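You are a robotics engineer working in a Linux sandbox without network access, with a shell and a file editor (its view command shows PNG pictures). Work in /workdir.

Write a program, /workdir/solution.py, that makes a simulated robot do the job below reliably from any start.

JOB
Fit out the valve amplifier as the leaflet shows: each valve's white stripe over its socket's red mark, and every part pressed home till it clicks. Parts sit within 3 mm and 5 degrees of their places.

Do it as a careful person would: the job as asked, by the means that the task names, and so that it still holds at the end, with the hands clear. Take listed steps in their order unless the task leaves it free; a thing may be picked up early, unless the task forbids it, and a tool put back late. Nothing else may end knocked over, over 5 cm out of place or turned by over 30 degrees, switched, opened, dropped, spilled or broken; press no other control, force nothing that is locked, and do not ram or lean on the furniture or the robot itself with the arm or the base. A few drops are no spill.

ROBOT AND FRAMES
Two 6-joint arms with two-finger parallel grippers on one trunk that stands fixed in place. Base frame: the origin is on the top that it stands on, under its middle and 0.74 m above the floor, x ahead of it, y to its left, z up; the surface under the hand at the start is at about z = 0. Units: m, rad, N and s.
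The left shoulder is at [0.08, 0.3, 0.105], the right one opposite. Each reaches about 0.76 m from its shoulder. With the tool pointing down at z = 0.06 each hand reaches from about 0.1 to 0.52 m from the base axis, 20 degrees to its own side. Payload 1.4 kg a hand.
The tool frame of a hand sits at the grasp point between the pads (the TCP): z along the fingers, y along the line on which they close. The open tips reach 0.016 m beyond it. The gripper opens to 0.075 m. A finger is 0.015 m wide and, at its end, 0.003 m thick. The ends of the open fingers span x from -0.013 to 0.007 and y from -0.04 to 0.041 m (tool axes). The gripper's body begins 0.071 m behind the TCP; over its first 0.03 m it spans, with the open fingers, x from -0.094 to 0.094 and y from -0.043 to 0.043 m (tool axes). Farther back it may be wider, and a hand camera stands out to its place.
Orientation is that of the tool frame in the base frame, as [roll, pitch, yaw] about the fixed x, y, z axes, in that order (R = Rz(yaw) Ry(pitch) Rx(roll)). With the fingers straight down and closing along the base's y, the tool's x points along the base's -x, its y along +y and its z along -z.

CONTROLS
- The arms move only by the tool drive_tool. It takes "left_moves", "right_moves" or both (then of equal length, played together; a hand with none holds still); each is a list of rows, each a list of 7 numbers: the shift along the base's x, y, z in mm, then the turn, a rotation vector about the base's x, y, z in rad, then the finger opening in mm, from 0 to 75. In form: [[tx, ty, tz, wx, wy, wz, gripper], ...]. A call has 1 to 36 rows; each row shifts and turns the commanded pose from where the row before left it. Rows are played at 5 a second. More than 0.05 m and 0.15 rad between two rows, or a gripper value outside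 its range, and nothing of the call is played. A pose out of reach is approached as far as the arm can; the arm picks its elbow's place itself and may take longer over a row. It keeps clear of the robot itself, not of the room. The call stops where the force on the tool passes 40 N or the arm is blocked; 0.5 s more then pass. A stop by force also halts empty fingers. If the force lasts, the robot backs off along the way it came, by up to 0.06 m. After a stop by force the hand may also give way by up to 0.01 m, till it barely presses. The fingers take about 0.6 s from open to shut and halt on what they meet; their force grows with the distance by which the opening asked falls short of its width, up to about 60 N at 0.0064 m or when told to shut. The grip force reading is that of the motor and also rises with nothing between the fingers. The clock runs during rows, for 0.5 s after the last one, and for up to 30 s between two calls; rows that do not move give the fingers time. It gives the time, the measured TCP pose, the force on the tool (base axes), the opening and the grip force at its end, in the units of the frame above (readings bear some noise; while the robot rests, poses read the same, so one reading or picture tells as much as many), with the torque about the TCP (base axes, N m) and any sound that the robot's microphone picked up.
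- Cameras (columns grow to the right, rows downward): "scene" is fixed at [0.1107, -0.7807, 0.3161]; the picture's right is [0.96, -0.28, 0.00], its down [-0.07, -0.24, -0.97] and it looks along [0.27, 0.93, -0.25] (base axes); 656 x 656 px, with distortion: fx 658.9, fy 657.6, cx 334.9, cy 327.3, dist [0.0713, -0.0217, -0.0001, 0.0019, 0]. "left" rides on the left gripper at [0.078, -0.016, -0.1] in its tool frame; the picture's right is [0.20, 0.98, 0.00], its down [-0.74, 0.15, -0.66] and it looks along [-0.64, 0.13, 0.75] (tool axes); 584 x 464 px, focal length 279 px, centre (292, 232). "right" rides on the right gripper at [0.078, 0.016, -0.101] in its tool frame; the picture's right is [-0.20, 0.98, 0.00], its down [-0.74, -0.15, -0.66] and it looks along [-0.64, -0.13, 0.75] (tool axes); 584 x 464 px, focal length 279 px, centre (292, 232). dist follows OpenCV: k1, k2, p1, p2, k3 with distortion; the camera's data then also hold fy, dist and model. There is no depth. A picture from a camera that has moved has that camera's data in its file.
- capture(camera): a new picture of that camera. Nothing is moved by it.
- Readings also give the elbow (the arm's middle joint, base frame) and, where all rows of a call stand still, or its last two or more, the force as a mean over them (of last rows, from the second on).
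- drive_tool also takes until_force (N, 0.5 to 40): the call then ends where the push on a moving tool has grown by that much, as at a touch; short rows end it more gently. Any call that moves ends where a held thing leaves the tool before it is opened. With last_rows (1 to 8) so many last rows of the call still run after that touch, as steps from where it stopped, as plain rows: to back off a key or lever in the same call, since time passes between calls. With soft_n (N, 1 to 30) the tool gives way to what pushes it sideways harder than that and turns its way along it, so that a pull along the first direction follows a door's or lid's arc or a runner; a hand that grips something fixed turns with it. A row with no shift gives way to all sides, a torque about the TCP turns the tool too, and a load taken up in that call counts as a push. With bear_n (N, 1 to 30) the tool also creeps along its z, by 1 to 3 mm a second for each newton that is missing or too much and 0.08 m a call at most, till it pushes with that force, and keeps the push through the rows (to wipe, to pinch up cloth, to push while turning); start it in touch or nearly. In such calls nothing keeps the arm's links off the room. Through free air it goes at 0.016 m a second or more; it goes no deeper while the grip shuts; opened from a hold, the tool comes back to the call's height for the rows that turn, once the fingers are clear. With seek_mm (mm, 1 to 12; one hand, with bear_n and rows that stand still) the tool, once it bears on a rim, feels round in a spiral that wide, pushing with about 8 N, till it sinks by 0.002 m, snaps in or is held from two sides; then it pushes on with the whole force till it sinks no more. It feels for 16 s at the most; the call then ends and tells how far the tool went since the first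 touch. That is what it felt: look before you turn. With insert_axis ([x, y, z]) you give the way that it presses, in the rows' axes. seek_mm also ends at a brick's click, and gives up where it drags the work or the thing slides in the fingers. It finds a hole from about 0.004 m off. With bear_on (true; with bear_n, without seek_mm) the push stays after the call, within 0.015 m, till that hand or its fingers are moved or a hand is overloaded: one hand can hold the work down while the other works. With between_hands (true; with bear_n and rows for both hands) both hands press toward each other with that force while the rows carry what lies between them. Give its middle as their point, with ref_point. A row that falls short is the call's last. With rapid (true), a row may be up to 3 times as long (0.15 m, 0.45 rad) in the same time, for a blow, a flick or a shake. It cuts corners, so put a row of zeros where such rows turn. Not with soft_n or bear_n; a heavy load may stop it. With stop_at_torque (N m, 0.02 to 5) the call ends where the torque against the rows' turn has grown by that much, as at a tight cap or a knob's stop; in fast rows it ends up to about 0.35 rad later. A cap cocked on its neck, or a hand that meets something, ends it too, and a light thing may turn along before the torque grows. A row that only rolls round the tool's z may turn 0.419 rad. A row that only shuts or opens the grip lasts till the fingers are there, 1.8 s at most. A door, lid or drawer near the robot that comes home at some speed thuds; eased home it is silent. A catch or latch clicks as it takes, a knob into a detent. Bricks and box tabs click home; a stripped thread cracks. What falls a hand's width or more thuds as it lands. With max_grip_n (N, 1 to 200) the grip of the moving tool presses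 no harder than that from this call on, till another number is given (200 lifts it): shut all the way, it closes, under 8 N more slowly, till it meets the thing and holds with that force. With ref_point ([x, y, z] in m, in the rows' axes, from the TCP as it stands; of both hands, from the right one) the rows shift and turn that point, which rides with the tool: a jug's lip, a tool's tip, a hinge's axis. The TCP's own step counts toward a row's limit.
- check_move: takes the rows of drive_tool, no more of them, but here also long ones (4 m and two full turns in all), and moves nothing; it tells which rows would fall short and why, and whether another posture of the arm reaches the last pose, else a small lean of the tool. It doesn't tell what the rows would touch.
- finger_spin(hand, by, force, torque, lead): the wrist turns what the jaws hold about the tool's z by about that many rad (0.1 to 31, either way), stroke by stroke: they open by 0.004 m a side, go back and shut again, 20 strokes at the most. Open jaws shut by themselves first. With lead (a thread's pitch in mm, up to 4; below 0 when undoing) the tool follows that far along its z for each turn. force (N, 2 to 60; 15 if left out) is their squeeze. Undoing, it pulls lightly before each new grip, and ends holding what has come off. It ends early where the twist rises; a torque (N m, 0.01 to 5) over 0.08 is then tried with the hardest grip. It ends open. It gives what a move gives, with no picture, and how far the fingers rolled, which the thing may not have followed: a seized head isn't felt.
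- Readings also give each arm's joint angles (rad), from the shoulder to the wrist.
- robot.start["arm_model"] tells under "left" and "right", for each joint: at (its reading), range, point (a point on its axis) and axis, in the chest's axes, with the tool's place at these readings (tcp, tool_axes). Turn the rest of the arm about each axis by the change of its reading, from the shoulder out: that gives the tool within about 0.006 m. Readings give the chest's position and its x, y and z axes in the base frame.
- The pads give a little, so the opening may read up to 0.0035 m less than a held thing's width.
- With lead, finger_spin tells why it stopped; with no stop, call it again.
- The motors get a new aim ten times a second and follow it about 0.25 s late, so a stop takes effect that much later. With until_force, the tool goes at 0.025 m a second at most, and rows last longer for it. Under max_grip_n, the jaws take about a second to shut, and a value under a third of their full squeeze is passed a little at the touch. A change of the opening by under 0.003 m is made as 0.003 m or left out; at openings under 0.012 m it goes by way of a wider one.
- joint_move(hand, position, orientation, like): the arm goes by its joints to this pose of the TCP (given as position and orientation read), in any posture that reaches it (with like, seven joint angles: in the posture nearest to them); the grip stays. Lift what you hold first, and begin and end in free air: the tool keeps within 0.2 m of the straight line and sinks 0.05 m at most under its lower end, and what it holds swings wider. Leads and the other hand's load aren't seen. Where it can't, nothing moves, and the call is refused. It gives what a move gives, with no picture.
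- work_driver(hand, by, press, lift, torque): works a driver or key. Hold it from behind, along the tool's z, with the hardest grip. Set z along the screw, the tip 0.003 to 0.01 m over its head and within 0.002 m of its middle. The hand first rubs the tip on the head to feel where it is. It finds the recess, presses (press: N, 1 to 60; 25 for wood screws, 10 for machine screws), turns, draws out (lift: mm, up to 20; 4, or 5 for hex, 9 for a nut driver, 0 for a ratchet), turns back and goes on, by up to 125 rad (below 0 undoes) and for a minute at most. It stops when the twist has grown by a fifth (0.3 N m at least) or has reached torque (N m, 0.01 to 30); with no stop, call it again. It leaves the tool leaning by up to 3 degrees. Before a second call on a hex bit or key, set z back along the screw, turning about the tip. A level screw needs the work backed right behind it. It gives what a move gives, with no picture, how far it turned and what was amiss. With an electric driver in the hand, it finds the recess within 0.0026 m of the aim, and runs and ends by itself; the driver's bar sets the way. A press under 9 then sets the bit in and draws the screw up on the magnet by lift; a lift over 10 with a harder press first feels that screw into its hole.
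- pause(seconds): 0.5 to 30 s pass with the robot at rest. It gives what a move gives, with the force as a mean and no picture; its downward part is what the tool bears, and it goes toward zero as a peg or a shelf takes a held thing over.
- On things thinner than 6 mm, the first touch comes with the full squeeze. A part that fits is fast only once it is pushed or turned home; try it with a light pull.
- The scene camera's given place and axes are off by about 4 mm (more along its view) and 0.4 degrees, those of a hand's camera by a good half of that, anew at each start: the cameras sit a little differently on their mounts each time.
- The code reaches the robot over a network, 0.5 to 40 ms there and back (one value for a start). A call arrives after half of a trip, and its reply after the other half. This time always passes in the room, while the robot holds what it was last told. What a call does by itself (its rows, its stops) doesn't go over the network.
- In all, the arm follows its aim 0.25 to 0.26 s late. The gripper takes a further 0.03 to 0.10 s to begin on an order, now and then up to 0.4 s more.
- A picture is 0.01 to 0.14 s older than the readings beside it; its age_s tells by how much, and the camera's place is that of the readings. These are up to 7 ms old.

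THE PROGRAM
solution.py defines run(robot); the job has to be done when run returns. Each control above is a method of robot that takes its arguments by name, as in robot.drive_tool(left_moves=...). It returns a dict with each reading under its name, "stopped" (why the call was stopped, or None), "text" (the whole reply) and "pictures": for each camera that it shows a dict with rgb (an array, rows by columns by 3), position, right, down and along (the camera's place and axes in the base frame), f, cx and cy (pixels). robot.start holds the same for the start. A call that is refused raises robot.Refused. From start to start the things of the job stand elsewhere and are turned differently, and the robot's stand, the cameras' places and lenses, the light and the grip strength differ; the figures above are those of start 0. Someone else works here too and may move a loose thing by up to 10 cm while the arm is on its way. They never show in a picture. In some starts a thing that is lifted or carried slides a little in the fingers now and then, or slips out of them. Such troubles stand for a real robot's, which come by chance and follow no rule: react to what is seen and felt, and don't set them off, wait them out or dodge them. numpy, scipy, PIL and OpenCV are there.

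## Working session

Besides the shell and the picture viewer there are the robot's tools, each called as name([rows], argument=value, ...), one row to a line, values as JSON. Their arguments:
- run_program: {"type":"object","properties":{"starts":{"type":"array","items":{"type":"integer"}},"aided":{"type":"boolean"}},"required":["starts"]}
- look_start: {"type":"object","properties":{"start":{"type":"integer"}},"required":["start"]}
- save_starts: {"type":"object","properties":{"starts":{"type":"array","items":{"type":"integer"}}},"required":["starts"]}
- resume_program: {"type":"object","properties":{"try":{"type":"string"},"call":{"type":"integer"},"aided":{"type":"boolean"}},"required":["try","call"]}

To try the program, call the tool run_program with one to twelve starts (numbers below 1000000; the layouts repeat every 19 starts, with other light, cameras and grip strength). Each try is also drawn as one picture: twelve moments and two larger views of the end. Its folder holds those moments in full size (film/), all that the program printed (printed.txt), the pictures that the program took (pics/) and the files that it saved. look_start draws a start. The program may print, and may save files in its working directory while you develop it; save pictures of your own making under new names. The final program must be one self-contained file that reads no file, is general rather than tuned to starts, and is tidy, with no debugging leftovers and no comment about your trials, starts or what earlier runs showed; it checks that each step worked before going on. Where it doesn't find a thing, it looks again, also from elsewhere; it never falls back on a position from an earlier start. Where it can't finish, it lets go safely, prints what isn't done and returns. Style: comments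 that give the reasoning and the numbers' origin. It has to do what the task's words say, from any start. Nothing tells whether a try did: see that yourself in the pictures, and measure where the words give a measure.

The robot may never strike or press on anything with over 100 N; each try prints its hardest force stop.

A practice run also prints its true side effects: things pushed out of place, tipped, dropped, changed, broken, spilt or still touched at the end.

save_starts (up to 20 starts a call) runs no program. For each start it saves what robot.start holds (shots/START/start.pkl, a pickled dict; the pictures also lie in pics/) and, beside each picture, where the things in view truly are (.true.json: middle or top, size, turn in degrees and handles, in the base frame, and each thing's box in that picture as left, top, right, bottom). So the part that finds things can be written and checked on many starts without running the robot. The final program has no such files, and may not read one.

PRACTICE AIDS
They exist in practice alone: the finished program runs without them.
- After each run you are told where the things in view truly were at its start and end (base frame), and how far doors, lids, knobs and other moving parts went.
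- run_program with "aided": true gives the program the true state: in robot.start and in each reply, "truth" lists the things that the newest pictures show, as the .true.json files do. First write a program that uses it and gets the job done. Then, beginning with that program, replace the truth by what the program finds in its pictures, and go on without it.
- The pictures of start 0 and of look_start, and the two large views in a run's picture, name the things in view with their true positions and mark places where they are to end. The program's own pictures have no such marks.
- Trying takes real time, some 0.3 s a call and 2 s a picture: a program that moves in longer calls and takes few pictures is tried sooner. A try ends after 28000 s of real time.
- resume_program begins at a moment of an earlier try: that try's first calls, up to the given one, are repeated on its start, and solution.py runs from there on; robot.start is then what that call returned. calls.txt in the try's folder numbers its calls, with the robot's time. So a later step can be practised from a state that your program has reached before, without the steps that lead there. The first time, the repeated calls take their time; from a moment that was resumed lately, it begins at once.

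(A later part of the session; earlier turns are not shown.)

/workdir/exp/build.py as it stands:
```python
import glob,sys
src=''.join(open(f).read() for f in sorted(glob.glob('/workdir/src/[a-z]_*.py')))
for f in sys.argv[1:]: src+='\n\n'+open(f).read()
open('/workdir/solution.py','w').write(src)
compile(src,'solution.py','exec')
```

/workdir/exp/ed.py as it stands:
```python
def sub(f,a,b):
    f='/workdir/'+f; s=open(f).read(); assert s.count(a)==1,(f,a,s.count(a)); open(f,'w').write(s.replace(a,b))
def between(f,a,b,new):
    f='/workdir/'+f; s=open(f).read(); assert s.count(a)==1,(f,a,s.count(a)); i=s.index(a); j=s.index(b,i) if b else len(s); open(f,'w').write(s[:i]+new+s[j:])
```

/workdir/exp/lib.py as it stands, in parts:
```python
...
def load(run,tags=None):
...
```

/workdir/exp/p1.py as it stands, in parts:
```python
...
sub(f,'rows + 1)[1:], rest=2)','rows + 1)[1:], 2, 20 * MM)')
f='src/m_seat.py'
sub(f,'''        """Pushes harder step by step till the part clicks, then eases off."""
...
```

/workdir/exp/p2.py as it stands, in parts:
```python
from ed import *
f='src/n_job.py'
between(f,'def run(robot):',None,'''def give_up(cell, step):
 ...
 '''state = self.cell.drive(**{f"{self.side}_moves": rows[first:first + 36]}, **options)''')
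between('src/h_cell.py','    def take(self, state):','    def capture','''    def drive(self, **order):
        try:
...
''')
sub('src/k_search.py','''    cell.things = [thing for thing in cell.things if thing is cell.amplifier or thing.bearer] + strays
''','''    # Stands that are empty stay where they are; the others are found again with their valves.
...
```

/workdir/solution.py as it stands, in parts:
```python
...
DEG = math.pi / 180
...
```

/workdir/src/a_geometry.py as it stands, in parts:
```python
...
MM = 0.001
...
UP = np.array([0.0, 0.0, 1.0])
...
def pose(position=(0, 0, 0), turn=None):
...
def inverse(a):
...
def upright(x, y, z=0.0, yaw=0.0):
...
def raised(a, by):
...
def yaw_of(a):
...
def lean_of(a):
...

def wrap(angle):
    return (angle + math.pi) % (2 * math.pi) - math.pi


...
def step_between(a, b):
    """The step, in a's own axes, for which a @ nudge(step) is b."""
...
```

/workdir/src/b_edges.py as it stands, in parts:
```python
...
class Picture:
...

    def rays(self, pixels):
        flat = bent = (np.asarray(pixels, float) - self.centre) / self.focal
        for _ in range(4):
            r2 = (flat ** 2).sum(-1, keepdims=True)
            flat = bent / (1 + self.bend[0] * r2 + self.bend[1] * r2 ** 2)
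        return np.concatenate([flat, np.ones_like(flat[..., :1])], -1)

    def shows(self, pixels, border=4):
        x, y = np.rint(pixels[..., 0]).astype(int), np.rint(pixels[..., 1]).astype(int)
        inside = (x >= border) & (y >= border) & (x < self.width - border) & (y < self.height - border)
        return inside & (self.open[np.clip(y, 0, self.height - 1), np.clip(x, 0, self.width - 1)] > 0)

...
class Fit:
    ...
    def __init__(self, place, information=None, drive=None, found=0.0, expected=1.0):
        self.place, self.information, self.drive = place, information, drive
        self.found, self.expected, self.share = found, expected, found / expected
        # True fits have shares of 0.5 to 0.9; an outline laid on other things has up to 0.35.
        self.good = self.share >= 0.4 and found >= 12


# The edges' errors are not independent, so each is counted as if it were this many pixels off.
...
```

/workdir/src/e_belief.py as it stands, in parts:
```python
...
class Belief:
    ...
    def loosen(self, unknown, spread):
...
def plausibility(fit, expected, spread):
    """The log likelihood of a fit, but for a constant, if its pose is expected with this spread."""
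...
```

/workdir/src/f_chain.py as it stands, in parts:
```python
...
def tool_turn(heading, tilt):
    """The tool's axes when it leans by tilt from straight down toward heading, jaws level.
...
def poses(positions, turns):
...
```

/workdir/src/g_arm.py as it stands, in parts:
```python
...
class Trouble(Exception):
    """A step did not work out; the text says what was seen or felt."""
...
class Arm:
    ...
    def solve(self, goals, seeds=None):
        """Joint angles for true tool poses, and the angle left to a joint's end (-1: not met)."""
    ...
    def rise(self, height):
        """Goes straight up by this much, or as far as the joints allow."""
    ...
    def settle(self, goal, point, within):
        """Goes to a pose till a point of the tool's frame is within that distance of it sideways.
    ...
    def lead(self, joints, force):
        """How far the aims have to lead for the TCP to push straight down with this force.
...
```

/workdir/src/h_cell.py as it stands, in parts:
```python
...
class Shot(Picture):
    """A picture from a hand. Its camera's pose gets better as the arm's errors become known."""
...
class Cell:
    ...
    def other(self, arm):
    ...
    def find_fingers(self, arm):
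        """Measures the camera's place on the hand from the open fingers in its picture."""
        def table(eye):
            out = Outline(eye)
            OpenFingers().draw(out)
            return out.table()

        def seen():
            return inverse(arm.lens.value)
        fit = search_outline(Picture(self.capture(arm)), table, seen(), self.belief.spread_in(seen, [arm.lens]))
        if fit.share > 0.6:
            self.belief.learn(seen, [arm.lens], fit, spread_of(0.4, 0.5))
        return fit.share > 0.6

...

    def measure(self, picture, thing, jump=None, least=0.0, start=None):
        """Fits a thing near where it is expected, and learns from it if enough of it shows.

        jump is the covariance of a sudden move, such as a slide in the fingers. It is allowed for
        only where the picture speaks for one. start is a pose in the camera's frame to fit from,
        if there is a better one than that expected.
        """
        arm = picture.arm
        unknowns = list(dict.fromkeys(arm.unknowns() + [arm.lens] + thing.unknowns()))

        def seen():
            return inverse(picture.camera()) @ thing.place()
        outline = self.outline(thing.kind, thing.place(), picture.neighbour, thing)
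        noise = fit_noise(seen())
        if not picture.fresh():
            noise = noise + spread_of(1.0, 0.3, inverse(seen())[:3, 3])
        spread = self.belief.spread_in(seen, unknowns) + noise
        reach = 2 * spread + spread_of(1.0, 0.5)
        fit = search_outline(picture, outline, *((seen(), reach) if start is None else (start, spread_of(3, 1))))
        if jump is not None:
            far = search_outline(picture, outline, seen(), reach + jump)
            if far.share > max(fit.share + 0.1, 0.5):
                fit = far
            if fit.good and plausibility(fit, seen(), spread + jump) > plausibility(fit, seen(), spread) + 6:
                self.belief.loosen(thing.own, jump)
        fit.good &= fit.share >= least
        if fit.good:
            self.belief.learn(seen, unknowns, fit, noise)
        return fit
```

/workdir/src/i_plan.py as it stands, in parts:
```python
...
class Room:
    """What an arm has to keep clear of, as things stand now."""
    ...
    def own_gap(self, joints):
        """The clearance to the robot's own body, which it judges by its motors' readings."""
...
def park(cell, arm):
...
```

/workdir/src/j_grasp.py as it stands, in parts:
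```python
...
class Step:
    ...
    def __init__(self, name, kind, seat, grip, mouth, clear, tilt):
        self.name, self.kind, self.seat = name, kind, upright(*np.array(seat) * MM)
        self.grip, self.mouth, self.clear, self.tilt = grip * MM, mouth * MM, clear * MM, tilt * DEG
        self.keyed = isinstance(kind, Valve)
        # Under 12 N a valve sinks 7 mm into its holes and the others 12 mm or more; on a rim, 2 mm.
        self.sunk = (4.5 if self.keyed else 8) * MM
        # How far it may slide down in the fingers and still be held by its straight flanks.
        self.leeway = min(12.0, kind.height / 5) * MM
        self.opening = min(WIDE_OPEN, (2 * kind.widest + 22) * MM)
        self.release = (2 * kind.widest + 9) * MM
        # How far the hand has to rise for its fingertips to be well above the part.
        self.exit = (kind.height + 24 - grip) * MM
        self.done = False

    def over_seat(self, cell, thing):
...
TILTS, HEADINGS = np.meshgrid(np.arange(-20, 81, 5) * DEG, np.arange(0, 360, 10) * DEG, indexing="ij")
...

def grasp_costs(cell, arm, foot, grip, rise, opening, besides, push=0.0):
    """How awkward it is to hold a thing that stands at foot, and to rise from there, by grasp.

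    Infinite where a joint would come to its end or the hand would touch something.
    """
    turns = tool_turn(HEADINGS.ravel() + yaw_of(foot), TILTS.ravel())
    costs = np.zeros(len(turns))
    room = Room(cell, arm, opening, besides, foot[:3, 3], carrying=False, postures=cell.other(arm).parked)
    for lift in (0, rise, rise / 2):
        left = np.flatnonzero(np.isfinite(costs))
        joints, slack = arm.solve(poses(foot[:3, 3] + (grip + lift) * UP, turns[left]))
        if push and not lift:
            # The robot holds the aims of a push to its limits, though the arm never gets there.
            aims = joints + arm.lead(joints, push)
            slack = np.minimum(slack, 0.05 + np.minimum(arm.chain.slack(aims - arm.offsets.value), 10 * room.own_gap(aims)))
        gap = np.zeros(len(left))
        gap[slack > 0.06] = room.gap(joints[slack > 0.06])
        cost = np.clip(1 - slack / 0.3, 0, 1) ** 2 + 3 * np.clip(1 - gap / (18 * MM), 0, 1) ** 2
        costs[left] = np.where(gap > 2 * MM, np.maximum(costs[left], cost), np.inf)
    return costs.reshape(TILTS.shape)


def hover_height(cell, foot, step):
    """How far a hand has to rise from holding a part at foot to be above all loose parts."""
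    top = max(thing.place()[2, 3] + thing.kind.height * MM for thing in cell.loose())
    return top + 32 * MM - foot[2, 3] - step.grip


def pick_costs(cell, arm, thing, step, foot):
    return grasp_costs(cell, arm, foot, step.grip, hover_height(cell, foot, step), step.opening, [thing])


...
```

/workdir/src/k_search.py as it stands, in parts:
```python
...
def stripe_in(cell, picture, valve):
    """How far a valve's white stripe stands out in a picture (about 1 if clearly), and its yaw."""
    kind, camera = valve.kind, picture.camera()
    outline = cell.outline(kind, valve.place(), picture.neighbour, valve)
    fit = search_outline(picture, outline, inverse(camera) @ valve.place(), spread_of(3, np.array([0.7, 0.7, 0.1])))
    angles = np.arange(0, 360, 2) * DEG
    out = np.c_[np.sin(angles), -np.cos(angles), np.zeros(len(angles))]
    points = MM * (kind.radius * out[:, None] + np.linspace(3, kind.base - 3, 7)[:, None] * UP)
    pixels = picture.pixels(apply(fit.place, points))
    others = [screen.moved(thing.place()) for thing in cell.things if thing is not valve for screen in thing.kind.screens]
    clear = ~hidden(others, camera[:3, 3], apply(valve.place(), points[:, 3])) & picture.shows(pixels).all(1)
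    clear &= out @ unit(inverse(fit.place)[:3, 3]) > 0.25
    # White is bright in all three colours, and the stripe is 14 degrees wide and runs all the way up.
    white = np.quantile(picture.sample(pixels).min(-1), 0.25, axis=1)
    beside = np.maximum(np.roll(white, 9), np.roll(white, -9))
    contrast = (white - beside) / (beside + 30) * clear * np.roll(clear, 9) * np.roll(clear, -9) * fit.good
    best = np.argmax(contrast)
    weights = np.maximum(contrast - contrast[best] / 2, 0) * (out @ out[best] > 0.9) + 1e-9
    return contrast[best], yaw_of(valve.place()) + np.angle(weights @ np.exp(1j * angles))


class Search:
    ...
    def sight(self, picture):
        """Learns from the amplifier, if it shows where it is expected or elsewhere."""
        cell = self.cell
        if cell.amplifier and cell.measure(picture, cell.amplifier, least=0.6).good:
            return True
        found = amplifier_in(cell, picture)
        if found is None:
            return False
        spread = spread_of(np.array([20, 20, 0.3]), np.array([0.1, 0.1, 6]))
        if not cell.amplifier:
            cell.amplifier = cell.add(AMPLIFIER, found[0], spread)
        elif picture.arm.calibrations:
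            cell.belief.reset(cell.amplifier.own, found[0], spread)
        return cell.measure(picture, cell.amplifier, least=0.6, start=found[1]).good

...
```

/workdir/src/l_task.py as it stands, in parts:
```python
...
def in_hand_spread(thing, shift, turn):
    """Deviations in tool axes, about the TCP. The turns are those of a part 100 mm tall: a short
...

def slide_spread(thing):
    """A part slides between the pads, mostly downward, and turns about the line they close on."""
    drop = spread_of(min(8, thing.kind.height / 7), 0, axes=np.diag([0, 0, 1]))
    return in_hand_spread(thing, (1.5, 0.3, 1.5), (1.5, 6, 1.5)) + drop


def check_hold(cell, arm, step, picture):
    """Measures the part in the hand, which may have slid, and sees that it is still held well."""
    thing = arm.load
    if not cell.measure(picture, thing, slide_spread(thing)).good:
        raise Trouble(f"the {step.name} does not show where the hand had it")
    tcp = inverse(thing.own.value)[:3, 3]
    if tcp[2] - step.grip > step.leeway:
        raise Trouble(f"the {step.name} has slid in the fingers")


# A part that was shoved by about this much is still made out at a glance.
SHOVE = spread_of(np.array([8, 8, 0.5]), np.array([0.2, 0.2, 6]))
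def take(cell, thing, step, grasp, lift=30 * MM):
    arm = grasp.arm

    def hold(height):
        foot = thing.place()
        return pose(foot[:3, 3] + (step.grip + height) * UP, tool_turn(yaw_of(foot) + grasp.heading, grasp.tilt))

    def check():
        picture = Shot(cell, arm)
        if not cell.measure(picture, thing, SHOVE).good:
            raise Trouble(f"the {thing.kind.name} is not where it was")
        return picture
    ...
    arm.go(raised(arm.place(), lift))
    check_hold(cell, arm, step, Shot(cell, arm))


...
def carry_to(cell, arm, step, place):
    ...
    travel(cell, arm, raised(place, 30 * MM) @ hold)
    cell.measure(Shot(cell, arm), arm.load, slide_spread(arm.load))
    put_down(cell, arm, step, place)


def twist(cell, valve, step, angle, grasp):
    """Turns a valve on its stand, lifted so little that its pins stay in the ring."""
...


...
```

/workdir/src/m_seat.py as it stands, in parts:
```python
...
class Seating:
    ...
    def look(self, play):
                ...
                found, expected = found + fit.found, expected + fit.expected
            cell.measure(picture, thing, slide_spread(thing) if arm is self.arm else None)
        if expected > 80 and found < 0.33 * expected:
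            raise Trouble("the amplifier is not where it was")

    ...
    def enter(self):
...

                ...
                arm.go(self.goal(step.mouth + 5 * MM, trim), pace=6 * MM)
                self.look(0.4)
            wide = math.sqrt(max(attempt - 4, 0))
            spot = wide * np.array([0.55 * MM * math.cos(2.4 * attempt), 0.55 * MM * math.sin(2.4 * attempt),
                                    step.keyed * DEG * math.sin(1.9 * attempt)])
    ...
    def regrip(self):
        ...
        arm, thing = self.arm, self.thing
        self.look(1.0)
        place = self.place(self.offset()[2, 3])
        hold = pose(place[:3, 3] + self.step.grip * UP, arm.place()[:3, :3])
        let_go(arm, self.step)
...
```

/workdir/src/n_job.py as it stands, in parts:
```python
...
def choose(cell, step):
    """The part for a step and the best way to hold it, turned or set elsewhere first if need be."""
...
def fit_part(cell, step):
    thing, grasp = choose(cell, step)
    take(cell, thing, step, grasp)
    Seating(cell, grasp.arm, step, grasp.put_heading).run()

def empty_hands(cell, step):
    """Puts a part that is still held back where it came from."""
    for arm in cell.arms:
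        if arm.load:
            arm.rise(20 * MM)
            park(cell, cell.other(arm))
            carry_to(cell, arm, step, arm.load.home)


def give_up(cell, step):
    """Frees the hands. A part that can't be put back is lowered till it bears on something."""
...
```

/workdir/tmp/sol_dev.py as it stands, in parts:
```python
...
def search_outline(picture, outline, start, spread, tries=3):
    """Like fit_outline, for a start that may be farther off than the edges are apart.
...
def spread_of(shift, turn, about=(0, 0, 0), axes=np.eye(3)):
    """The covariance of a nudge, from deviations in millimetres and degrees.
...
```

```bash
cd /workdir/exp && sed -i "s/    near=np.abs(r\[:,2\]-c\['drop'\]).*/    ok=np.abs(r[:,2]-c['drop'])<10; near=np.abs(r[:,2]-r[np.argmax(r[:,0]*ok),2])<4/" holdana.py && python3 holdana.py | head -30
```

```text
large valve 109 true [0.54 0.6  0.69] false [0.37 0.47 0.57] margin [0.08 0.19 0.32]
    0.08 0.65 0.57 029_start124 #55 k3 tilt 35 at 3 (run 0.64)
    0.09 0.65 0.56 029_start115 #59 k3 tilt 30 at 5 (run 0.65)
    0.12 0.61 0.50 030_start126 #96 k3 tilt 25 at 3 (run 0.61)
    0.14 0.58 0.44 033_start132 #54 k3 tilt 30 at 5 (run 0.58)
small valve 54 true [0.16 0.58 0.7 ] false [0.32 0.38 0.64] margin [-0.16  0.23  0.38]
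    -0.16 0.16 0.32 033_start128 #151 k3 tilt 30 at -19 (run 0.46)
    0.13 0.43 0.30 033_start129 #132 k3 tilt 25 at 6 (run 0.77)
    0.17 0.47 0.30 030_start126 #133 k3 tilt 25 at 6 (run 0.69)
    0.20 0.52 0.32 029_start123 #140 k1 tilt 25 at -9 (run 0.51)
shield can 56 true [0.52 0.62 0.72] false [0.58 0.71 0.82] margin [-0.01  0.04  0.13]
    -0.01 0.59 0.60 030_start126 #168 k2 tilt 50 at -29 (run 0.60)
    0.02 0.80 0.78 029_start121 #157 k2 tilt 45 at -3 (run 0.80)
    0.02 0.77 0.75 030_start120 #155 k3 tilt 45 at -9 (run 0.77)
    0.03 0.76 0.73 033_start131 #147 k2 tilt 35 at -22 (run 0.76)
guard 105 true [0.3  0.38 0.51] false [0.2  0.23 0.37] margin [0.09 0.18 0.33]
    0.09 0.33 0.24 030_start126 #213 k3 tilt 60 at 15 (run 0.39)
    0.12 0.30 0.18 033_start134 #202 k3 tilt 55 at -33 (run 0.38)
    0.13 0.35 0.22 029_start124 #217 k3 tilt 50 at 14 (run 0.46)
    0.14 0.36 0.22 030_start115 #195 k3 tilt 55 at 17 (run 0.47)
balance knob 52 true [0.59 0.66 0.77] false [0.35 0.51 0.68] margin [0.08 0.17 0.42]
    0.08 0.66 0.58 030_start120 #255 k2 tilt 40 at -7 (run 0.68)
    0.09 0.65 0.55 030_start120 #259 k3 tilt 40 at -22 (run 0.63)
    0.10 0.63 0.53 033_start131 #257 k3 tilt 40 at -22 (run 0.64)
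    0.12 0.80 0.68 030_start115 #431 k1 tilt -10 at -14 (run 0.80)
volume knob 49 true [0.4  0.51 0.71] false [0.38 0.45 0.53] margin [-0.07  0.15  0.32]
    -0.07 0.40 0.47 030_start115 #486 k2 tilt -10 at 12 (run 0.81)
    0.04 0.41 0.37 030_start118 #384 k3 tilt -10 at 2 (run 0.68)
    0.07 0.59 0.52 029_start118 #328 k1 tilt 30 at -36 (run 0.59)
    0.09 0.52 0.43 033_start134 #320 k2 tilt 0 at 14 (run 0.58)
```

```bash
cd /workdir/exp && cat > p3.py <<'E'
from ed import *
f='src/h_cell.py'
between(f,'        if jump is not None:\n','        fit.good &= fit.share >= least','''        if jump is not None:
            # A part in the fingers may have slid down by more than one search reaches.
            drops = np.arange(-7, min(36, thing.kind.height), 7) if thing is arm.load else [0]
            far = max((search_outline(picture, outline, seen() @ pose(-drop * MM * UP), reach + jump) for drop in drops),
                      key=lambda fit: fit.share)
            if far.share > max(fit.share + 0.07, 0.45):
                fit = far
            step = step_between(seen(), fit.place)
            if fit.good and plausibility(fit, seen(), spread + jump) > plausibility(fit, seen(), spread) + 6:
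                self.belief.loosen(thing.own, jump + np.outer(step, step))
''')
f='src/l_task.py'
sub(f,'drop = spread_of(min(8, thing.kind.height / 7), 0,','drop = spread_of(3, 0,')
between(f,'def check_hold(','# A part that was shoved','''def check_hold(arm, step):
    if inverse(arm.load.own.value)[2, 3] - step.grip > step.leeway:
        raise Trouble(f"the {step.name} has slid in the fingers")


''')
sub(f,'''    check_hold(cell, arm, step, Shot(cell, arm))
''','''    if not cell.measure(Shot(cell, arm), thing, slide_spread(thing)).good:
        raise Trouble(f"the {step.name} does not show where the hand had it")
    check_hold(arm, step)
''')
sub(f,'''def twist(cell''','''def put_back(cell, arm, step):
    """Returns the part in the hand to where it stood, turned as it suits the arm best."""
    thing = arm.load
    places = [thing.home @ upright(0, 0, 0, yaw) for yaw in HEADINGS[0]]
    costs = hold_costs(cell, arm, places @ inverse(thing.own.value), 40 * MM, step.release, [thing])
    arm.rise(20 * MM)
    park(cell, cell.other(arm))
    carry_to(cell, arm, step, places[np.argmin(costs)])


def twist(cell''')
f='src/m_seat.py'
sub(f,'''                self.look(0.4)
''','''                self.look(0.4)
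                check_hold(arm, step)
''')
sub(f,'''        self.look(1.0)
        arm.settle(self.goal''','''        self.look(1.0)
        check_hold(arm, step)
        arm.settle(self.goal''')
f='src/n_job.py'
between(f,'def empty_hands','def give_up','''def empty_hands(cell, step):
    for arm in cell.arms:
        if arm.load:
            put_back(cell, arm, step)


''')
f='src/j_grasp.py'
between(f,'def grasp_costs(','def hover_height','''def hold_costs(cell, arm, tools, rise, opening, besides, push=0.0):
    """How awkward it is to hold a thing with the tool at each of these poses, and to rise from there.

    Infinite where a joint would come to its end or the hand would touch something.
    """
    costs = np.zeros(len(tools))
    room = Room(cell, arm, opening, besides, tools[0, :3, 3], carrying=False, postures=cell.other(arm).parked)
    for lift in (0, rise, rise / 2):
        left = np.flatnonzero(np.isfinite(costs))
        joints, slack = arm.solve(raised(tools[left], lift))
        if push and not lift:
            # The robot holds the aims of a push to its limits, though the arm never gets there.
            aims = joints + arm.lead(joints, push)
            slack = np.minimum(slack, 0.05 + np.minimum(arm.chain.slack(aims - arm.offsets.value), 10 * room.own_gap(aims)))
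        gap = np.zeros(len(left))
        gap[slack > 0.06] = room.gap(joints[slack > 0.06])
        cost = np.clip(1 - slack / 0.3, 0, 1) ** 2 + 3 * np.clip(1 - gap / (18 * MM), 0, 1) ** 2
        costs[left] = np.where(gap > 2 * MM, np.maximum(costs[left], cost), np.inf)
    return costs


def grasp_costs(cell, arm, foot, grip, *more):
    """The same for each grasp of a thing that stands at foot."""
    tools = poses(foot[:3, 3] + grip * UP, tool_turn(HEADINGS.ravel() + yaw_of(foot), TILTS.ravel()))
    return hold_costs(cell, arm, tools, *more).reshape(TILTS.shape)


''')
E
python3 p3.py; cd ..; python3 exp/build.py exp/dev.py; sed -n '/^def hold_costs/,/^def hover/p' src/j_grasp.py | head -5; python3 - <<'E'
import sys; sys.path.insert(0,'/workdir/exp')
from lib import *
st=pickle.load(open('/workdir/shots/0/start.pkl','rb'))
class R: start=st
c=Cell(R()); a=c.arms[0]
print(hold_costs(c,a,np.array([pose([2,0,0]),pose([3,0,0])]),0.04,0.05,[],33.))
print(([np.eye(4),np.eye(4)]@np.eye(4)).shape)
E
```

```text
def hold_costs(cell, arm, tools, rise, opening, besides, push=0.0):
    """How awkward it is to hold a thing with the tool at each of these poses, and to rise from there.

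    Infinite where a joint would come to its end or the hand would touch something.
    """
[inf inf]
(2, 4, 4)
```

run_program(starts=[130,135,136,137,138,139], aided=true)

```text
start 130: the program ran to its end; ended at 683 s after 336 calls; force stops 0; side effects: none; picture: runs/034_start130/film.png
truly, at the start (base frame, m): valve amplifier middle [0.348, 0.042, 0.048], turned -34.0 degrees; large valve middle [0.464, 0.283, 0.059], turned -85.0 degrees; large valve middle [0.394, 0.277, 0.059], turned -85.0 degrees; small valve middle [0.324, 0.271, 0.044], turned -85.0 degrees; shield can middle [0.305, -0.215, 0.047], turned -84.0 degrees; valve guard middle [0.459, -0.198, 0.062], turned -84.0 degrees; valve guard middle [0.38, -0.207, 0.062], turned -84.0 degrees; volume knob middle [0.251, -0.271, 0.014], turned -65.0 degrees; balance knob middle [0.249, 0.265, 0.014], turned -85.0 degrees; valve tray middle [0.359, 0.274, 0.01], turned -85.0 degrees; guard tray middle [0.35, -0.21, 0.007], turned -84.0 degrees; teal t-shirt middle [0.369, -0.532, 0.05], its own corners (two of the hem, then the upper outer ends) [[0.326, -0.63, 0.006], [0.345, -0.598, 0.005], [0.409, -0.628, 0.035], [0.394, -0.628, 0.008]], the middle of its top edge [0.391, -0.473, 0.083], 12% lying open; washing basket middle [0.375, -0.528, 0.035], turned 180.0 degrees; amplifier leaflet middle [0.632, 0.042, 0.133], turned -89.0 degrees
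truly, at the end (base frame, m): valve amplifier middle [0.348, 0.042, 0.048], turned -34.0 degrees; large valve middle [0.401, 0.0, 0.102], turned -34.0 degrees; large valve middle [0.289, 0.077, 0.102], turned -34.0 degrees; small valve middle [0.346, 0.039, 0.087], turned -34.0 degrees; shield can middle [0.345, 0.038, 0.089], turned -27.0 degrees; valve guard middle [0.401, 0.0, 0.104], turned -77.0 degrees; valve guard middle [0.289, 0.077, 0.104], turned 12.0 degrees; volume knob middle [0.346, -0.025, 0.059], turned 31.0 degrees; balance knob middle [0.286, 0.016, 0.059], turned 81.0 degrees; teal t-shirt middle [0.369, -0.532, 0.05], its own corners (two of the hem, then the upper outer ends) [[0.326, -0.63, 0.006], [0.345, -0.598, 0.005], [0.409, -0.628, 0.035], [0.394, -0.628, 0.008]], the middle of its top edge [0.391, -0.473, 0.083], 12% lying open; washing basket middle [0.375, -0.528, 0.035], turned 180.0 degrees; valve tray middle [0.359, 0.274, 0.01], turned -85.0 degrees; guard tray middle [0.35, -0.21, 0.007], turned -84.0 degrees
Looking again, since the brass knob is not where it was.
All parts have clicked home.

start 135: the program ran to its end; ended at 676 s after 353 calls; force stops 0; side effects: none; picture: runs/034_start135/film.png
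truly, at the start (base frame, m): valve amplifier middle [0.286, -0.014, 0.048], turned 10.0 degrees; large valve middle [0.448, 0.306, 0.059], turned -86.0 degrees; large valve middle [0.378, 0.302, 0.059], turned -86.0 degrees; small valve middle [0.308, 0.297, 0.044], turned -86.0 degrees; shield can middle [0.316, -0.236, 0.047], turned -87.0 degrees; valve guard middle [0.471, -0.227, 0.062], turned -87.0 degrees; valve guard middle [0.391, -0.231, 0.062], turned -87.0 degrees; volume knob middle [0.268, -0.369, 0.01], turned -55.0 degrees; balance knob middle [0.233, 0.292, 0.014], turned -86.0 degrees; valve tray middle [0.343, 0.299, 0.01], turned -86.0 degrees; guard tray middle [0.361, -0.233, 0.007], turned -87.0 degrees; teal t-shirt middle [0.369, -0.532, 0.05], its own corners (two of the hem, then the upper outer ends) [[0.326, -0.63, 0.006], [0.345, -0.598, 0.005], [0.409, -0.628, 0.035], [0.394, -0.628, 0.008]], the middle of its top edge [0.391, -0.473, 0.083], 12% lying open; washing basket middle [0.375, -0.528, 0.035], turned 180.0 degrees; amplifier leaflet middle [0.625, 0.03, 0.133], turned -90.0 degrees
truly, at the end (base frame, m): valve amplifier middle [0.286, -0.014, 0.048], turned 10.0 degrees; large valve middle [0.354, -0.006, 0.102], turned 10.0 degrees; large valve middle [0.22, -0.03, 0.102], turned 10.0 degrees; small valve middle [0.287, -0.017, 0.087], turned 10.0 degrees; shield can middle [0.287, -0.018, 0.089], turned -87.0 degrees; valve guard middle [0.354, -0.005, 0.104], turned -5.0 degrees; valve guard middle [0.22, -0.03, 0.104], turned -66.0 degrees; volume knob middle [0.332, -0.062, 0.059], turned -175.0 degrees; balance knob middle [0.261, -0.075, 0.059], turned -136.0 degrees; teal t-shirt middle [0.369, -0.532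, 0.05], its own corners (two of the hem, then the upper outer ends) [[0.326, -0.63, 0.006], [0.345, -0.598, 0.005], [0.409, -0.628, 0.035], [0.394, -0.628, 0.008]], the middle of its top edge [0.391, -0.473, 0.083], 12% lying open; valve tray middle [0.342, 0.3, 0.01], turned -86.0 degrees; washing basket middle [0.375, -0.528, 0.035], turned 180.0 degrees; guard tray middle [0.361, -0.233, 0.007], turned -87.0 degrees
All parts have clicked home.

start 136: the program ran to its end; ended at 723 s after 371 calls; force stops 0; side effects: none; picture: runs/034_start136/film.png
truly, at the start (base frame, m): valve amplifier middle [0.391, 0.152, 0.048], turned 80.0 degrees; large valve middle [0.454, 0.404, 0.059], turned -89.0 degrees; large valve middle [0.384, 0.403, 0.059], turned -89.0 degrees; small valve middle [0.314, 0.401, 0.044], turned -89.0 degrees; shield can middle [0.308, -0.174, 0.047], turned -92.0 degrees; valve guard middle [0.463, -0.179, 0.062], turned -92.0 degrees; valve guard middle [0.383, -0.176, 0.062], turned -92.0 degrees; volume knob middle [0.237, -0.204, 0.014], turned -82.0 degrees; balance knob middle [0.239, 0.399, 0.014], turned -89.0 degrees; teal t-shirt middle [0.369, -0.432, 0.05], its own corners (two of the hem, then the upper outer ends) [[0.326, -0.53, 0.006], [0.345, -0.498, 0.005], [0.409, -0.528, 0.035], [0.394, -0.528, 0.008]], the middle of its top edge [0.391, -0.373, 0.083], 12% lying open; washing basket middle [0.375, -0.428, 0.035], turned 180.0 degrees; guard tray middle [0.353, -0.175, 0.007], turned -92.0 degrees; valve tray middle [0.349, 0.402, 0.01], turned -89.0 degrees
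truly, at the end (base frame, m): valve amplifier middle [0.391, 0.152, 0.048], turned 80.0 degrees; large valve middle [0.407, 0.219, 0.102], turned 80.0 degrees; large valve middle [0.384, 0.084, 0.102], turned 80.0 degrees; small valve middle [0.395, 0.152, 0.087], turned 80.0 degrees; shield can middle [0.395, 0.152, 0.089], turned -62.0 degrees; valve guard middle [0.407, 0.219, 0.104], turned -111.0 degrees; valve guard middle [0.384, 0.085, 0.104], turned -71.0 degrees; volume knob middle [0.453, 0.178, 0.059], turned -3.0 degrees; balance knob middle [0.44, 0.107, 0.059], turned -38.0 degrees; teal t-shirt middle [0.369, -0.432, 0.05], its own corners (two of the hem, then the upper outer ends) [[0.326, -0.53, 0.006], [0.345, -0.498, 0.005], [0.409, -0.528, 0.035], [0.394, -0.528, 0.008]], the middle of its top edge [0.391, -0.373, 0.083], 12% lying open; washing basket middle [0.375, -0.428, 0.035], turned 180.0 degrees; valve tray middle [0.349, 0.401, 0.01], turned -89.0 degrees; guard tray middle [0.353, -0.175, 0.007], turned -92.0 degrees
All parts have clicked home.

start 137: the program ran to its end; ended at 857 s after 406 calls; force stops 0; side effects: none; picture: runs/034_start137/film.png
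truly, at the start (base frame, m): valve amplifier middle [0.347, 0.035, 0.048], turned -180.0 degrees; large valve middle [0.47, 0.318, 0.059], turned -89.0 degrees; large valve middle [0.4, 0.317, 0.059], turned -89.0 degrees; small valve middle [0.33, 0.316, 0.044], turned -89.0 degrees; shield can middle [0.318, -0.218, 0.047], turned -88.0 degrees; valve guard middle [0.473, -0.213, 0.062], turned -88.0 degrees; valve guard middle [0.393, -0.215, 0.062], turned -88.0 degrees; volume knob middle [0.231, -0.33, 0.01], turned -170.0 degrees; balance knob middle [0.255, 0.315, 0.014], turned -89.0 degrees; valve tray middle [0.365, 0.316, 0.01], turned -89.0 degrees; guard tray middle [0.363, -0.216, 0.007], turned -88.0 degrees; teal t-shirt middle [0.369, -0.532, 0.05], its own corners (two of the hem, then the upper outer ends) [[0.326, -0.63, 0.006], [0.345, -0.598, 0.005], [0.409, -0.628, 0.035], [0.394, -0.628, 0.008]], the middle of its top edge [0.391, -0.473, 0.083], 12% lying open; washing basket middle [0.375, -0.528, 0.035], turned 180.0 degrees; controller card middle [0.45, 0.355, -0.202], turned -90.0 degrees; network card middle [0.45, 0.395, -0.205], turned -90.0 degrees; red drive middle [0.545, 0.395, -0.182], turned -90.0 degrees
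truly, at the end (base frame, m): valve amplifier middle [0.347, 0.035, 0.048], turned -180.0 degrees; large valve middle [0.278, 0.038, 0.102], turned -180.0 degrees; large valve middle [0.415, 0.039, 0.102], turned -180.0 degrees; small valve middle [0.347, 0.039, 0.087], turned -180.0 degrees; shield can middle [0.347, 0.039, 0.089], turned 3.0 degrees; valve guard middle [0.279, 0.038, 0.104], turned -57.0 degrees; valve guard middle [0.415, 0.039, 0.104], turned -37.0 degrees; volume knob middle [0.31, 0.09, 0.059], turned -180.0 degrees; balance knob middle [0.382, 0.091, 0.059], turned -9.0 degrees; teal t-shirt middle [0.369, -0.532, 0.05], its own corners (two of the hem, then the upper outer ends) [[0.326, -0.63, 0.006], [0.345, -0.598, 0.005], [0.409, -0.628, 0.035], [0.394, -0.628, 0.008]], the middle of its top edge [0.391, -0.473, 0.083], 12% lying open; valve tray middle [0.364, 0.316, 0.01], turned -89.0 degrees; washing basket middle [0.375, -0.528, 0.035], turned 180.0 degrees; guard tray middle [0.363, -0.216, 0.007], turned -88.0 degrees
Looking again, since the silver knob is not where it was.
Looking again, since the silver knob is not where it was.
All parts have clicked home.

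start 138: the program ran to its end; ended at 807 s after 394 calls; force stops 0; side effects: none; picture: runs/034_start138/film.png
truly, at the start (base frame, m): valve amplifier middle [0.328, 0.073, 0.048], turned -179.0 degrees; large valve middle [0.463, 0.275, 0.059], turned -84.0 degrees; large valve middle [0.393, 0.268, 0.059], turned -84.0 degrees; small valve middle [0.324, 0.26, 0.044], turned -84.0 degrees; shield can middle [0.329, -0.287, 0.047], turned -90.0 degrees; valve guard middle [0.484, -0.287, 0.062], turned -90.0 degrees; valve guard middle [0.404, -0.287, 0.062], turned -90.0 degrees; volume knob middle [0.161, -0.301, 0.01], turned 9.0 degrees; balance knob middle [0.249, 0.252, 0.014], turned -84.0 degrees; valve tray middle [0.358, 0.264, 0.01], turned -84.0 degrees; guard tray middle [0.374, -0.287, 0.007], turned -90.0 degrees; teal t-shirt middle [0.369, -0.532, 0.05], its own corners (two of the hem, then the upper outer ends) [[0.326, -0.63, 0.006], [0.345, -0.598, 0.005], [0.409, -0.628, 0.035], [0.394, -0.628, 0.008]], the middle of its top edge [0.391, -0.473, 0.083], 12% lying open; washing basket middle [0.375, -0.528, 0.035], turned 180.0 degrees; amplifier leaflet middle [0.631, 0.014, 0.133], turned -90.0 degrees
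truly, at the end (base frame, m): valve amplifier middle [0.328, 0.073, 0.048], turned -179.0 degrees; large valve middle [0.26, 0.075, 0.102], turned -179.0 degrees; large valve middle [0.396, 0.078, 0.102], turned -179.0 degrees; small valve middle [0.328, 0.076, 0.087], turned -179.0 degrees; shield can middle [0.328, 0.077, 0.089], turned 1.0 degrees; valve guard middle [0.26, 0.075, 0.104], turned -58.0 degrees; valve guard middle [0.396, 0.078, 0.104], turned -48.0 degrees; volume knob middle [0.291, 0.128, 0.059], turned -108.0 degrees; balance knob middle [0.363, 0.129, 0.059], turned -1.0 degrees; teal t-shirt middle [0.369, -0.532, 0.05], its own corners (two of the hem, then the upper outer ends) [[0.326, -0.63, 0.006], [0.345, -0.598, 0.005], [0.409, -0.628, 0.035], [0.394, -0.628, 0.008]], the middle of its top edge [0.391, -0.473, 0.083], 12% lying open; washing basket middle [0.375, -0.528, 0.035], turned 180.0 degrees; valve tray middle [0.358, 0.264, 0.01], turned -84.0 degrees; guard tray middle [0.374, -0.287, 0.007], turned -90.0 degrees
All parts have clicked home.

start 139: the program ran to its end; ended at 655 s after 326 calls; force stops 0; side effects: none; picture: runs/034_start139/film.png
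truly, at the start (base frame, m): valve amplifier middle [0.375, 0.122, 0.048], turned -119.0 degrees; large valve middle [0.459, 0.371, 0.059], turned -93.0 degrees; large valve middle [0.389, 0.375, 0.059], turned -93.0 degrees; small valve middle [0.319, 0.379, 0.044], turned -93.0 degrees; shield can middle [0.325, -0.145, 0.047], turned -90.0 degrees; valve guard middle [0.48, -0.145, 0.062], turned -90.0 degrees; valve guard middle [0.4, -0.145, 0.062], turned -90.0 degrees; volume knob middle [0.116, -0.16, 0.01], turned -113.0 degrees; balance knob middle [0.244, 0.383, 0.014], turned -93.0 degrees; valve tray middle [0.354, 0.377, 0.01], turned -93.0 degrees; teal t-shirt middle [0.369, -0.432, 0.05], its own corners (two of the hem, then the upper outer ends) [[0.326, -0.53, 0.006], [0.345, -0.498, 0.005], [0.409, -0.528, 0.035], [0.394, -0.528, 0.008]], the middle of its top edge [0.391, -0.373, 0.083], 12% lying open; washing basket middle [0.375, -0.428, 0.035], turned 180.0 degrees; guard tray middle [0.37, -0.145, 0.007], turned -90.0 degrees; amplifier leaflet middle [0.622, 0.159, 0.133], turned -90.0 degrees; drive tray middle [0.445, 0.48, -0.228], turned -90.0 degrees
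truly, at the end (base frame, m): valve amplifier middle [0.375, 0.122, 0.048], turned -119.0 degrees; large valve middle [0.34, 0.064, 0.102], turned -119.0 degrees; large valve middle [0.405, 0.183, 0.102], turned -119.0 degrees; shield can middle [0.372, 0.124, 0.089], turned -78.0 degrees; valve guard middle [0.339, 0.064, 0.104], turned -69.0 degrees; valve guard middle [0.405, 0.183, 0.104], turned -110.0 degrees; volume knob middle [0.309, 0.117, 0.059], turned 28.0 degrees; balance knob middle [0.344, 0.18, 0.059], turned -163.0 degrees; teal t-shirt middle [0.369, -0.432, 0.05], its own corners (two of the hem, then the upper outer ends) [[0.326, -0.53, 0.006], [0.345, -0.498, 0.005], [0.409, -0.528, 0.035], [0.394, -0.528, 0.008]], the middle of its top edge [0.391, -0.373, 0.083], 12% lying open; washing basket middle [0.375, -0.428, 0.035], turned 180.0 degrees; valve tray middle [0.354, 0.377, 0.01], turned -93.0 degrees; guard tray middle [0.37, -0.145, 0.007], turned -90.0 degrees
All parts have clicked home.
```

```bash
cd /workdir && python3 exp/sum.py 034 | cut -c1-700; for s in 130 137; do grep -B7 -A1 "TROUBLE" runs/034_start$s/log.txt | cut -c1-170; done
```

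```text
034_start130 L16 A |fir@27 lt40 r0 * |sec@57 lt40 r0 * |sma@89 lt25 r3 * |shi@129 rt45 r1 * |fir@163 rt40 r3 * |sec@209 rt45 r2 * |bal@249 lt0 <TROUBLE ('the brass knob is not where it was',) ['run', 'fit_part', 'take', 'check']> a? |bal@269 lt0 * r0 |vol@298 lt40 r0 * <cpu 155 333>

034_start135 L2 A A |fir@26 <twist 100.0> lt40 lt35 r0 * |sec@83 <twist -119.99> lt30 lt30 r1 * |sma@148 lt25 r0 * |shi@178 rt35 r0 * |fir@210 rt40 r0 * |sec@243 rt40 r2 * |bal@287 lt5 r0 * |vol@319 rt0 r0 * <cpu 144 321>

034_start136 L3 A |fir@32 lt50 r0 * |sec@66 <twist -110.0> lt30 lt30 r0 * |sma@124 lt25 r0 * |shi@155 lt45 r1 * |fir@197 lt50 r1 * |sec@239 lt60 r0 * |bal@274 lt10 * r0 |vol@301 <relay spots 1> lt35 lt5 r1 * <cpu 146 305>

034_start137 L4 A |fir@42 lt35 r0 * |sec@73 lt30 r2 * |sma@114 lt55 r0 * |shi@147 rt45 r0 * |fir@179 rt45 r0 * |sec@214 rt40 r0 * |bal@249 lt0 * r0 |vol@280 <relay spots 1> rt35 <TROUBLE ('the silver knob is not where it was',) ['run', 'fit_part', 'choose', 'relay', 'take', 'check']> |vol@310 <relay spots 1> rt35 <TROUBLE ('the silver knob is not where it was',) ['run', 'fit_part', 'choose', 'relay', 'take', 'check']> |vol@337 <relay spots 1> rt35 lt-10 r0 * <cpu 210 350>

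034_start138 L5 A |fir@75 lt30 r0 * |sec@108 lt30 r0 * |sma@145 lt55 r1 * |shi@180 rt45 r1 * |fir@217 rt50 r0 * |sec@251 rt40 r1 * |bal@287 lt0 r1 * |vol@322 <relay spots 1> rt-15 lt-10 r1 * <cpu 184 489>

034_start139 L6 A |fir@49 lt30 r2 * |sec@84 lt30 r0 * |sma@115 lt45 r0 * |shi@150 lt45 r0 * |fir@183 lt50 r0 * |sec@217 rt45 r0 * |bal@250 lt40 r0 * |vol@281 rt-15 r1 * <cpu 144 386>

===== balance knob t=497
== take left cost 1.2 tilt 0 heading 0 put 260
  #250 r 3 [401.5   6.7 220.9] F [-0.8 -2.6 -1.3] w58.1 
  #251 r 18 [ 268.9 -399.8  278. ] F [0.6 0.3 1.1] w58.1 
  #252 l 19 [251.2 263.9  74.7] F [ 1.1 -0.3  0.9] w45.6 
  #253 l 3 [251.9 263.6  56.8] F [-0.4 -0.5  0.8] w45.6 
  see #254 l brass kno 0.00 0 BAD sur [-0.5  0.1 -0.2 -0.  -0.   0. ] [245.5 263.3   3.2] y0.0 l0.1 | T [297. 228.   4.] -85.0 0
== TROUBLE ('the brass knob is not where it was',) ['run', 'fit_part', 'take', 'check']
  #255 l 3 [251.6 262.8  75.5] F [-0.4  0.  -0.2] w45.6 
== take right cost 0.0 tilt 35 heading 280 put 90
  #289 r 23 [ 230.3 -327.1   75.2] F [ 0.1  2.4 -0.1] w53.0 
  #290 r 3 [ 231.9 -327.1   56. ] F [ 0.7 -0.4  0.1] w53.0 
  see #291 r silver kn 0.44 34  sur [-1.2  0.6  0.7 -0.1  0.4  0. ] [ 224.1 -331.     0.1] y0.0 l0.1 | T [ 231. -330.    0.] -170.0 0
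  #292 r 2 [ 229.7 -327.4   46.3] F [-1.   0.2  1.1] w53.0 
  #293 r 3 [ 231.3 -327.1   31.8] F [-0.1  0.   0.6] w53.0 
  see #294 r silver kn 0.40 31 BAD sur [-0.4 -1.7 -0.5  0.6  0.4 -0. ] [ 224.1 -331.     0.1] y0.0 l0.1 | T [ 231. -330.    0.] -170.0 0
== TROUBLE ('the silver knob is not where it was',) ['run', 'fit_part', 'choose', 'relay', 'take', 'check']
  #295 r 5 [ 229.7 -327.1   69.2] F [-0.6 -0.1 -1.5] w53.0 
--
== take right cost 0.0 tilt 35 heading 280 put 60
  #316 r 23 [ 229.6 -326.5   75.6] F [-0.5  0.3  0.5] w52.7 
  #317 r 3 [ 230.  -327.5   57. ] F [-0.8  0.9  0.2] w52.7 
  see #318 r silver kn 0.47 36  sur [-0.3  0.4 -0.8 -0.3  0.3  0. ] [ 223.7 -330.7    0.6] y-0.0 l0.1 | T [ 231. -330.    0.] -170.0 0
  #319 r 3 [ 230.4 -327.6   46. ] F [-0.1  0.2 -0.1] w52.7 
  #320 r 3 [ 231.1 -326.9   31.4] F [ 0.2 -0.9  1. ] w52.7 
  see #321 r silver kn 0.40 31 BAD sur [-0.4 -1.7 -0.9  0.6  0.2 -0. ] [ 223.7 -330.7    0.6] y-0.0 l0.1 | T [ 231. -330.    0.] -170.0 0
== TROUBLE ('the silver knob is not where it was',) ['run', 'fit_part', 'choose', 'relay', 'take', 'check']
  #322 r 5 [ 229.3 -326.9   69. ] F [ 0.3 -0.4 -0.6] w52.7 
```

```bash
cd /workdir && python3 - <<'E'
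import cv2,numpy as np
ims=[cv2.imread('runs/034_start137/ov_%d.jpg'%n)[330:730,330:830] for n in (291,294,321)]
cv2.imwrite('tmp/a.png',np.hstack(ims))
E
grep -h "silver kn\|brass kno" runs/03[034]*/log.txt runs/029*/log.txt | grep "see #" | grep -v " rel " | awk '{print $4,$6}' | sort | awk '{a[$1]=a[$1]" "$2} END{for(k in a) print k, substr(a[k],1,420)}'
```

```text
silver  0.33 0.35 0.37 0.39 0.39 0.40 0.40 0.42 0.42 0.43 0.43 0.44 0.44 0.44 0.44 0.45 0.45 0.46 0.47 0.48 0.48 0.48 0.49 0.50 0.51 0.52 0.53 0.54 0.55 0.55 0.56 0.56 0.56 0.57 0.57 0.57 0.57 0.58 0.59 0.59 0.59 0.60 0.60 0.61 0.61 0.61 0.61 0.61 0.61 0.61 0.61 0.62 0.62 0.62 0.62 0.62 0.63 0.63 0.63 0.63 0.63 0.63 0.64 0.64 0.64 0.64 0.64 0.65 0.65 0.65 0.66 0.66 0.66 0.66 0.66 0.67 0.67 0.67 0.67 0.68 0.68 0.68 0.69 0.69
brass  0.00 0.00 0.00 0.12 0.16 0.19 0.43 0.45 0.50 0.51 0.58 0.61 0.62 0.63 0.63 0.64 0.67 0.67 0.67 0.68 0.68 0.68 0.69 0.70 0.71 0.73 0.73 0.73 0.73 0.74 0.75 0.75 0.76 0.76 0.76 0.76 0.77 0.77 0.78 0.79 0.79 0.80 0.80 0.80 0.80 0.80 0.80 0.80 0.81 0.81 0.81 0.81 0.81 0.81 0.81 0.81 0.82 0.82 0.82 0.82 0.82 0.82 0.82 0.82 0.83 0.83 0.83 0.83 0.83 0.83 0.83 0.83 0.83 0.83 0.83 0.83 0.83 0.83 0.84 0.84 0.84 0.84 0.84 0.84
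```

View /workdir/tmp/a.png

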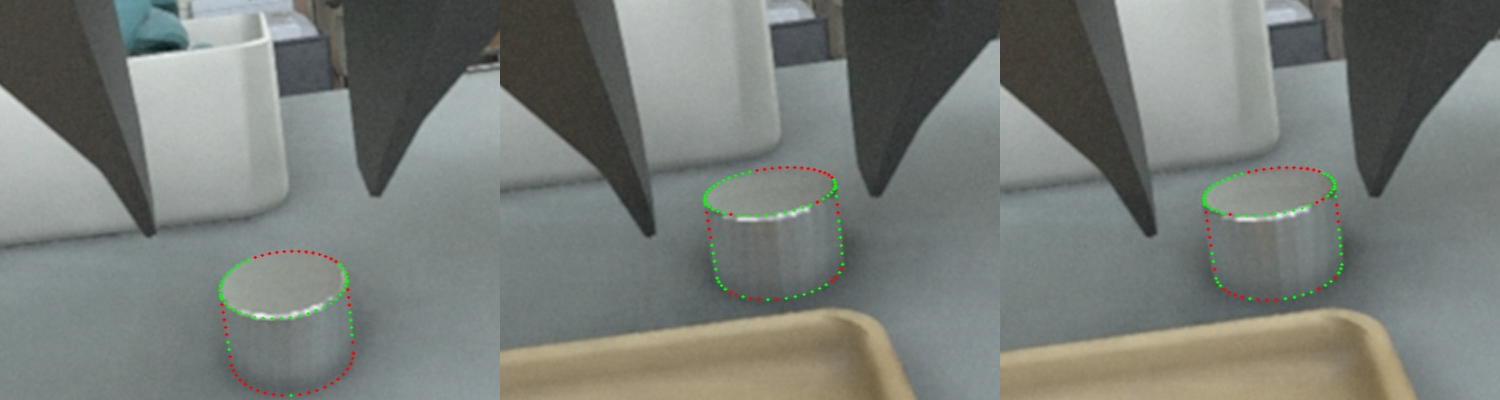

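```bash
cd /workdir/exp && cat > p4.py <<'E'
from ed import *
f='src/b_edges.py'
sub(f,'''        # True fits have shares of 0.5 to 0.9; an outline laid on other things has up to 0.35.
        self.good = self.share >= 0.4 and found >= 12

''','''
    def holds(self, least):
        return self.share >= least and self.found >= 12


# The least share of a fit: for a thing that is known to be right there, where grey on grey leaves
# few edges; as a rule, since an outline laid on other things gets up to 0.35; and to be sure.
FAINT, PLAIN, SURE = 0.3, 0.4, 0.6
''')
between(f,'    def rays(self','    def shows(self','')
f='src/h_cell.py'
sub(f,'jump=None, least=0.0, start=None','jump=None, least=PLAIN, start=None')
sub(f,'''            if fit.good and plausibility(fit''','''            if fit.holds(least) and plausibility(fit''')
sub(f,'''        fit.good &= fit.share >= least
''','''        fit.good = fit.holds(least)
''')
sub(f,'''        if fit.share > 0.6:
''','''        if fit.holds(SURE):
''')
sub(f,'return fit.share > 0.6','return fit.holds(SURE)')
f='src/k_search.py'
s=open('/workdir/'+f).read().replace('least=0.6','least=SURE').replace('* fit.good','* fit.holds(PLAIN)'); open('/workdir/'+f,'w').write(s)
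f='src/l_task.py'
sub(f,'cell.measure(picture, thing, SHOVE).good','cell.measure(picture, thing, SHOVE, FAINT).good')
sub(f,'''    if not cell.measure(Shot(cell, arm), thing, slide_spread(thing)).good:''','''    if not measure_load(cell, Shot(cell, arm)).good:''')
sub(f,'''    cell.measure(Shot(cell, arm), arm.load, slide_spread(arm.load))''','''    measure_load(cell, Shot(cell, arm))''')
between(f,'def slide_spread','def check_hold','''def measure_load(cell, picture):
    """A part slides between the pads, mostly downward, and turns about the line they close on."""
    thing = picture.arm.load
    slide = in_hand_spread(thing, (1.5, 0.3, 1.5), (1.5, 6, 1.5)) + spread_of(3, 0, axes=np.diag([0, 0, 1]))
    return cell.measure(picture, thing, slide, FAINT)


''')
sub(f,'''    arm = grasp.arm

    def hold(height)''','''    arm, step.grasp = grasp.arm, grasp

    def hold(height)''')
f='src/m_seat.py'
sub(f,'''            cell.measure(picture, thing, slide_spread(thing) if arm is self.arm else None)
''','''            if arm is self.arm:
                measure_load(cell, picture)
            else:
                cell.measure(picture, thing)
''')
f='src/j_grasp.py'
sub(f,'        self.done = False\n','        self.done, self.grasp, self.failed = False, None, []\n')
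sub(f,'''    return grasp_costs(cell, arm, foot, step.grip, hover_height(cell, foot, step), step.opening, [thing])
''','''    costs = grasp_costs(cell, arm, foot, step.grip, hover_height(cell, foot, step), step.opening, [thing])
    # After a failure another tilt gives another view and another stiffness.
    return costs + sum(np.exp(-((TILTS - grasp.tilt) / (10 * DEG)) ** 2) for grasp in step.failed if grasp.arm is arm)
''')
f='src/n_job.py'
sub(f,'''    thing, grasp = choose(cell, step)
''','''    if step.grasp:
        step.failed.append(step.grasp)
    thing, grasp = choose(cell, step)
''')
E
python3 p4.py; cd ..; grep -n "\.good\|\.rays\|lean_of\|slide_spread" src/*.py; python3 exp/build.py exp/dev.py; python3 -m pyflakes solution.py 2>/dev/null | head
```

```text
src/a_geometry.py:57:def lean_of(a):
src/h_cell.py:135:        fit.good = fit.holds(least)
src/h_cell.py:136:        if fit.good:
src/k_search.py:129:        if cell.amplifier and cell.measure(picture, cell.amplifier, least=SURE).good:
src/k_search.py:139:        return cell.measure(picture, cell.amplifier, least=SURE, start=found[1]).good
src/l_task.py:41:        if not cell.measure(picture, thing, SHOVE, FAINT).good:
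src/l_task.py:65:    if not measure_load(cell, Shot(cell, arm)).good:
```

```bash
cd /workdir/exp && cat > p5.py <<'E'
from ed import *
sub('src/b_edges.py','self.found, self.expected, self.share = found, expected, found / expected\n','self.found, self.expected, self.share, self.good = found, expected, found / expected, False\n')
between('src/a_geometry.py','def lean_of','def wrap','')
sub('exp/dev.py','U6=np','def lean_of(a): return math.acos(min(1.0,a[2,2]))\nU6=np')
E
python3 p5.py; cd ..; python3 exp/build.py exp/dev.py
```

```text
(no output)
```

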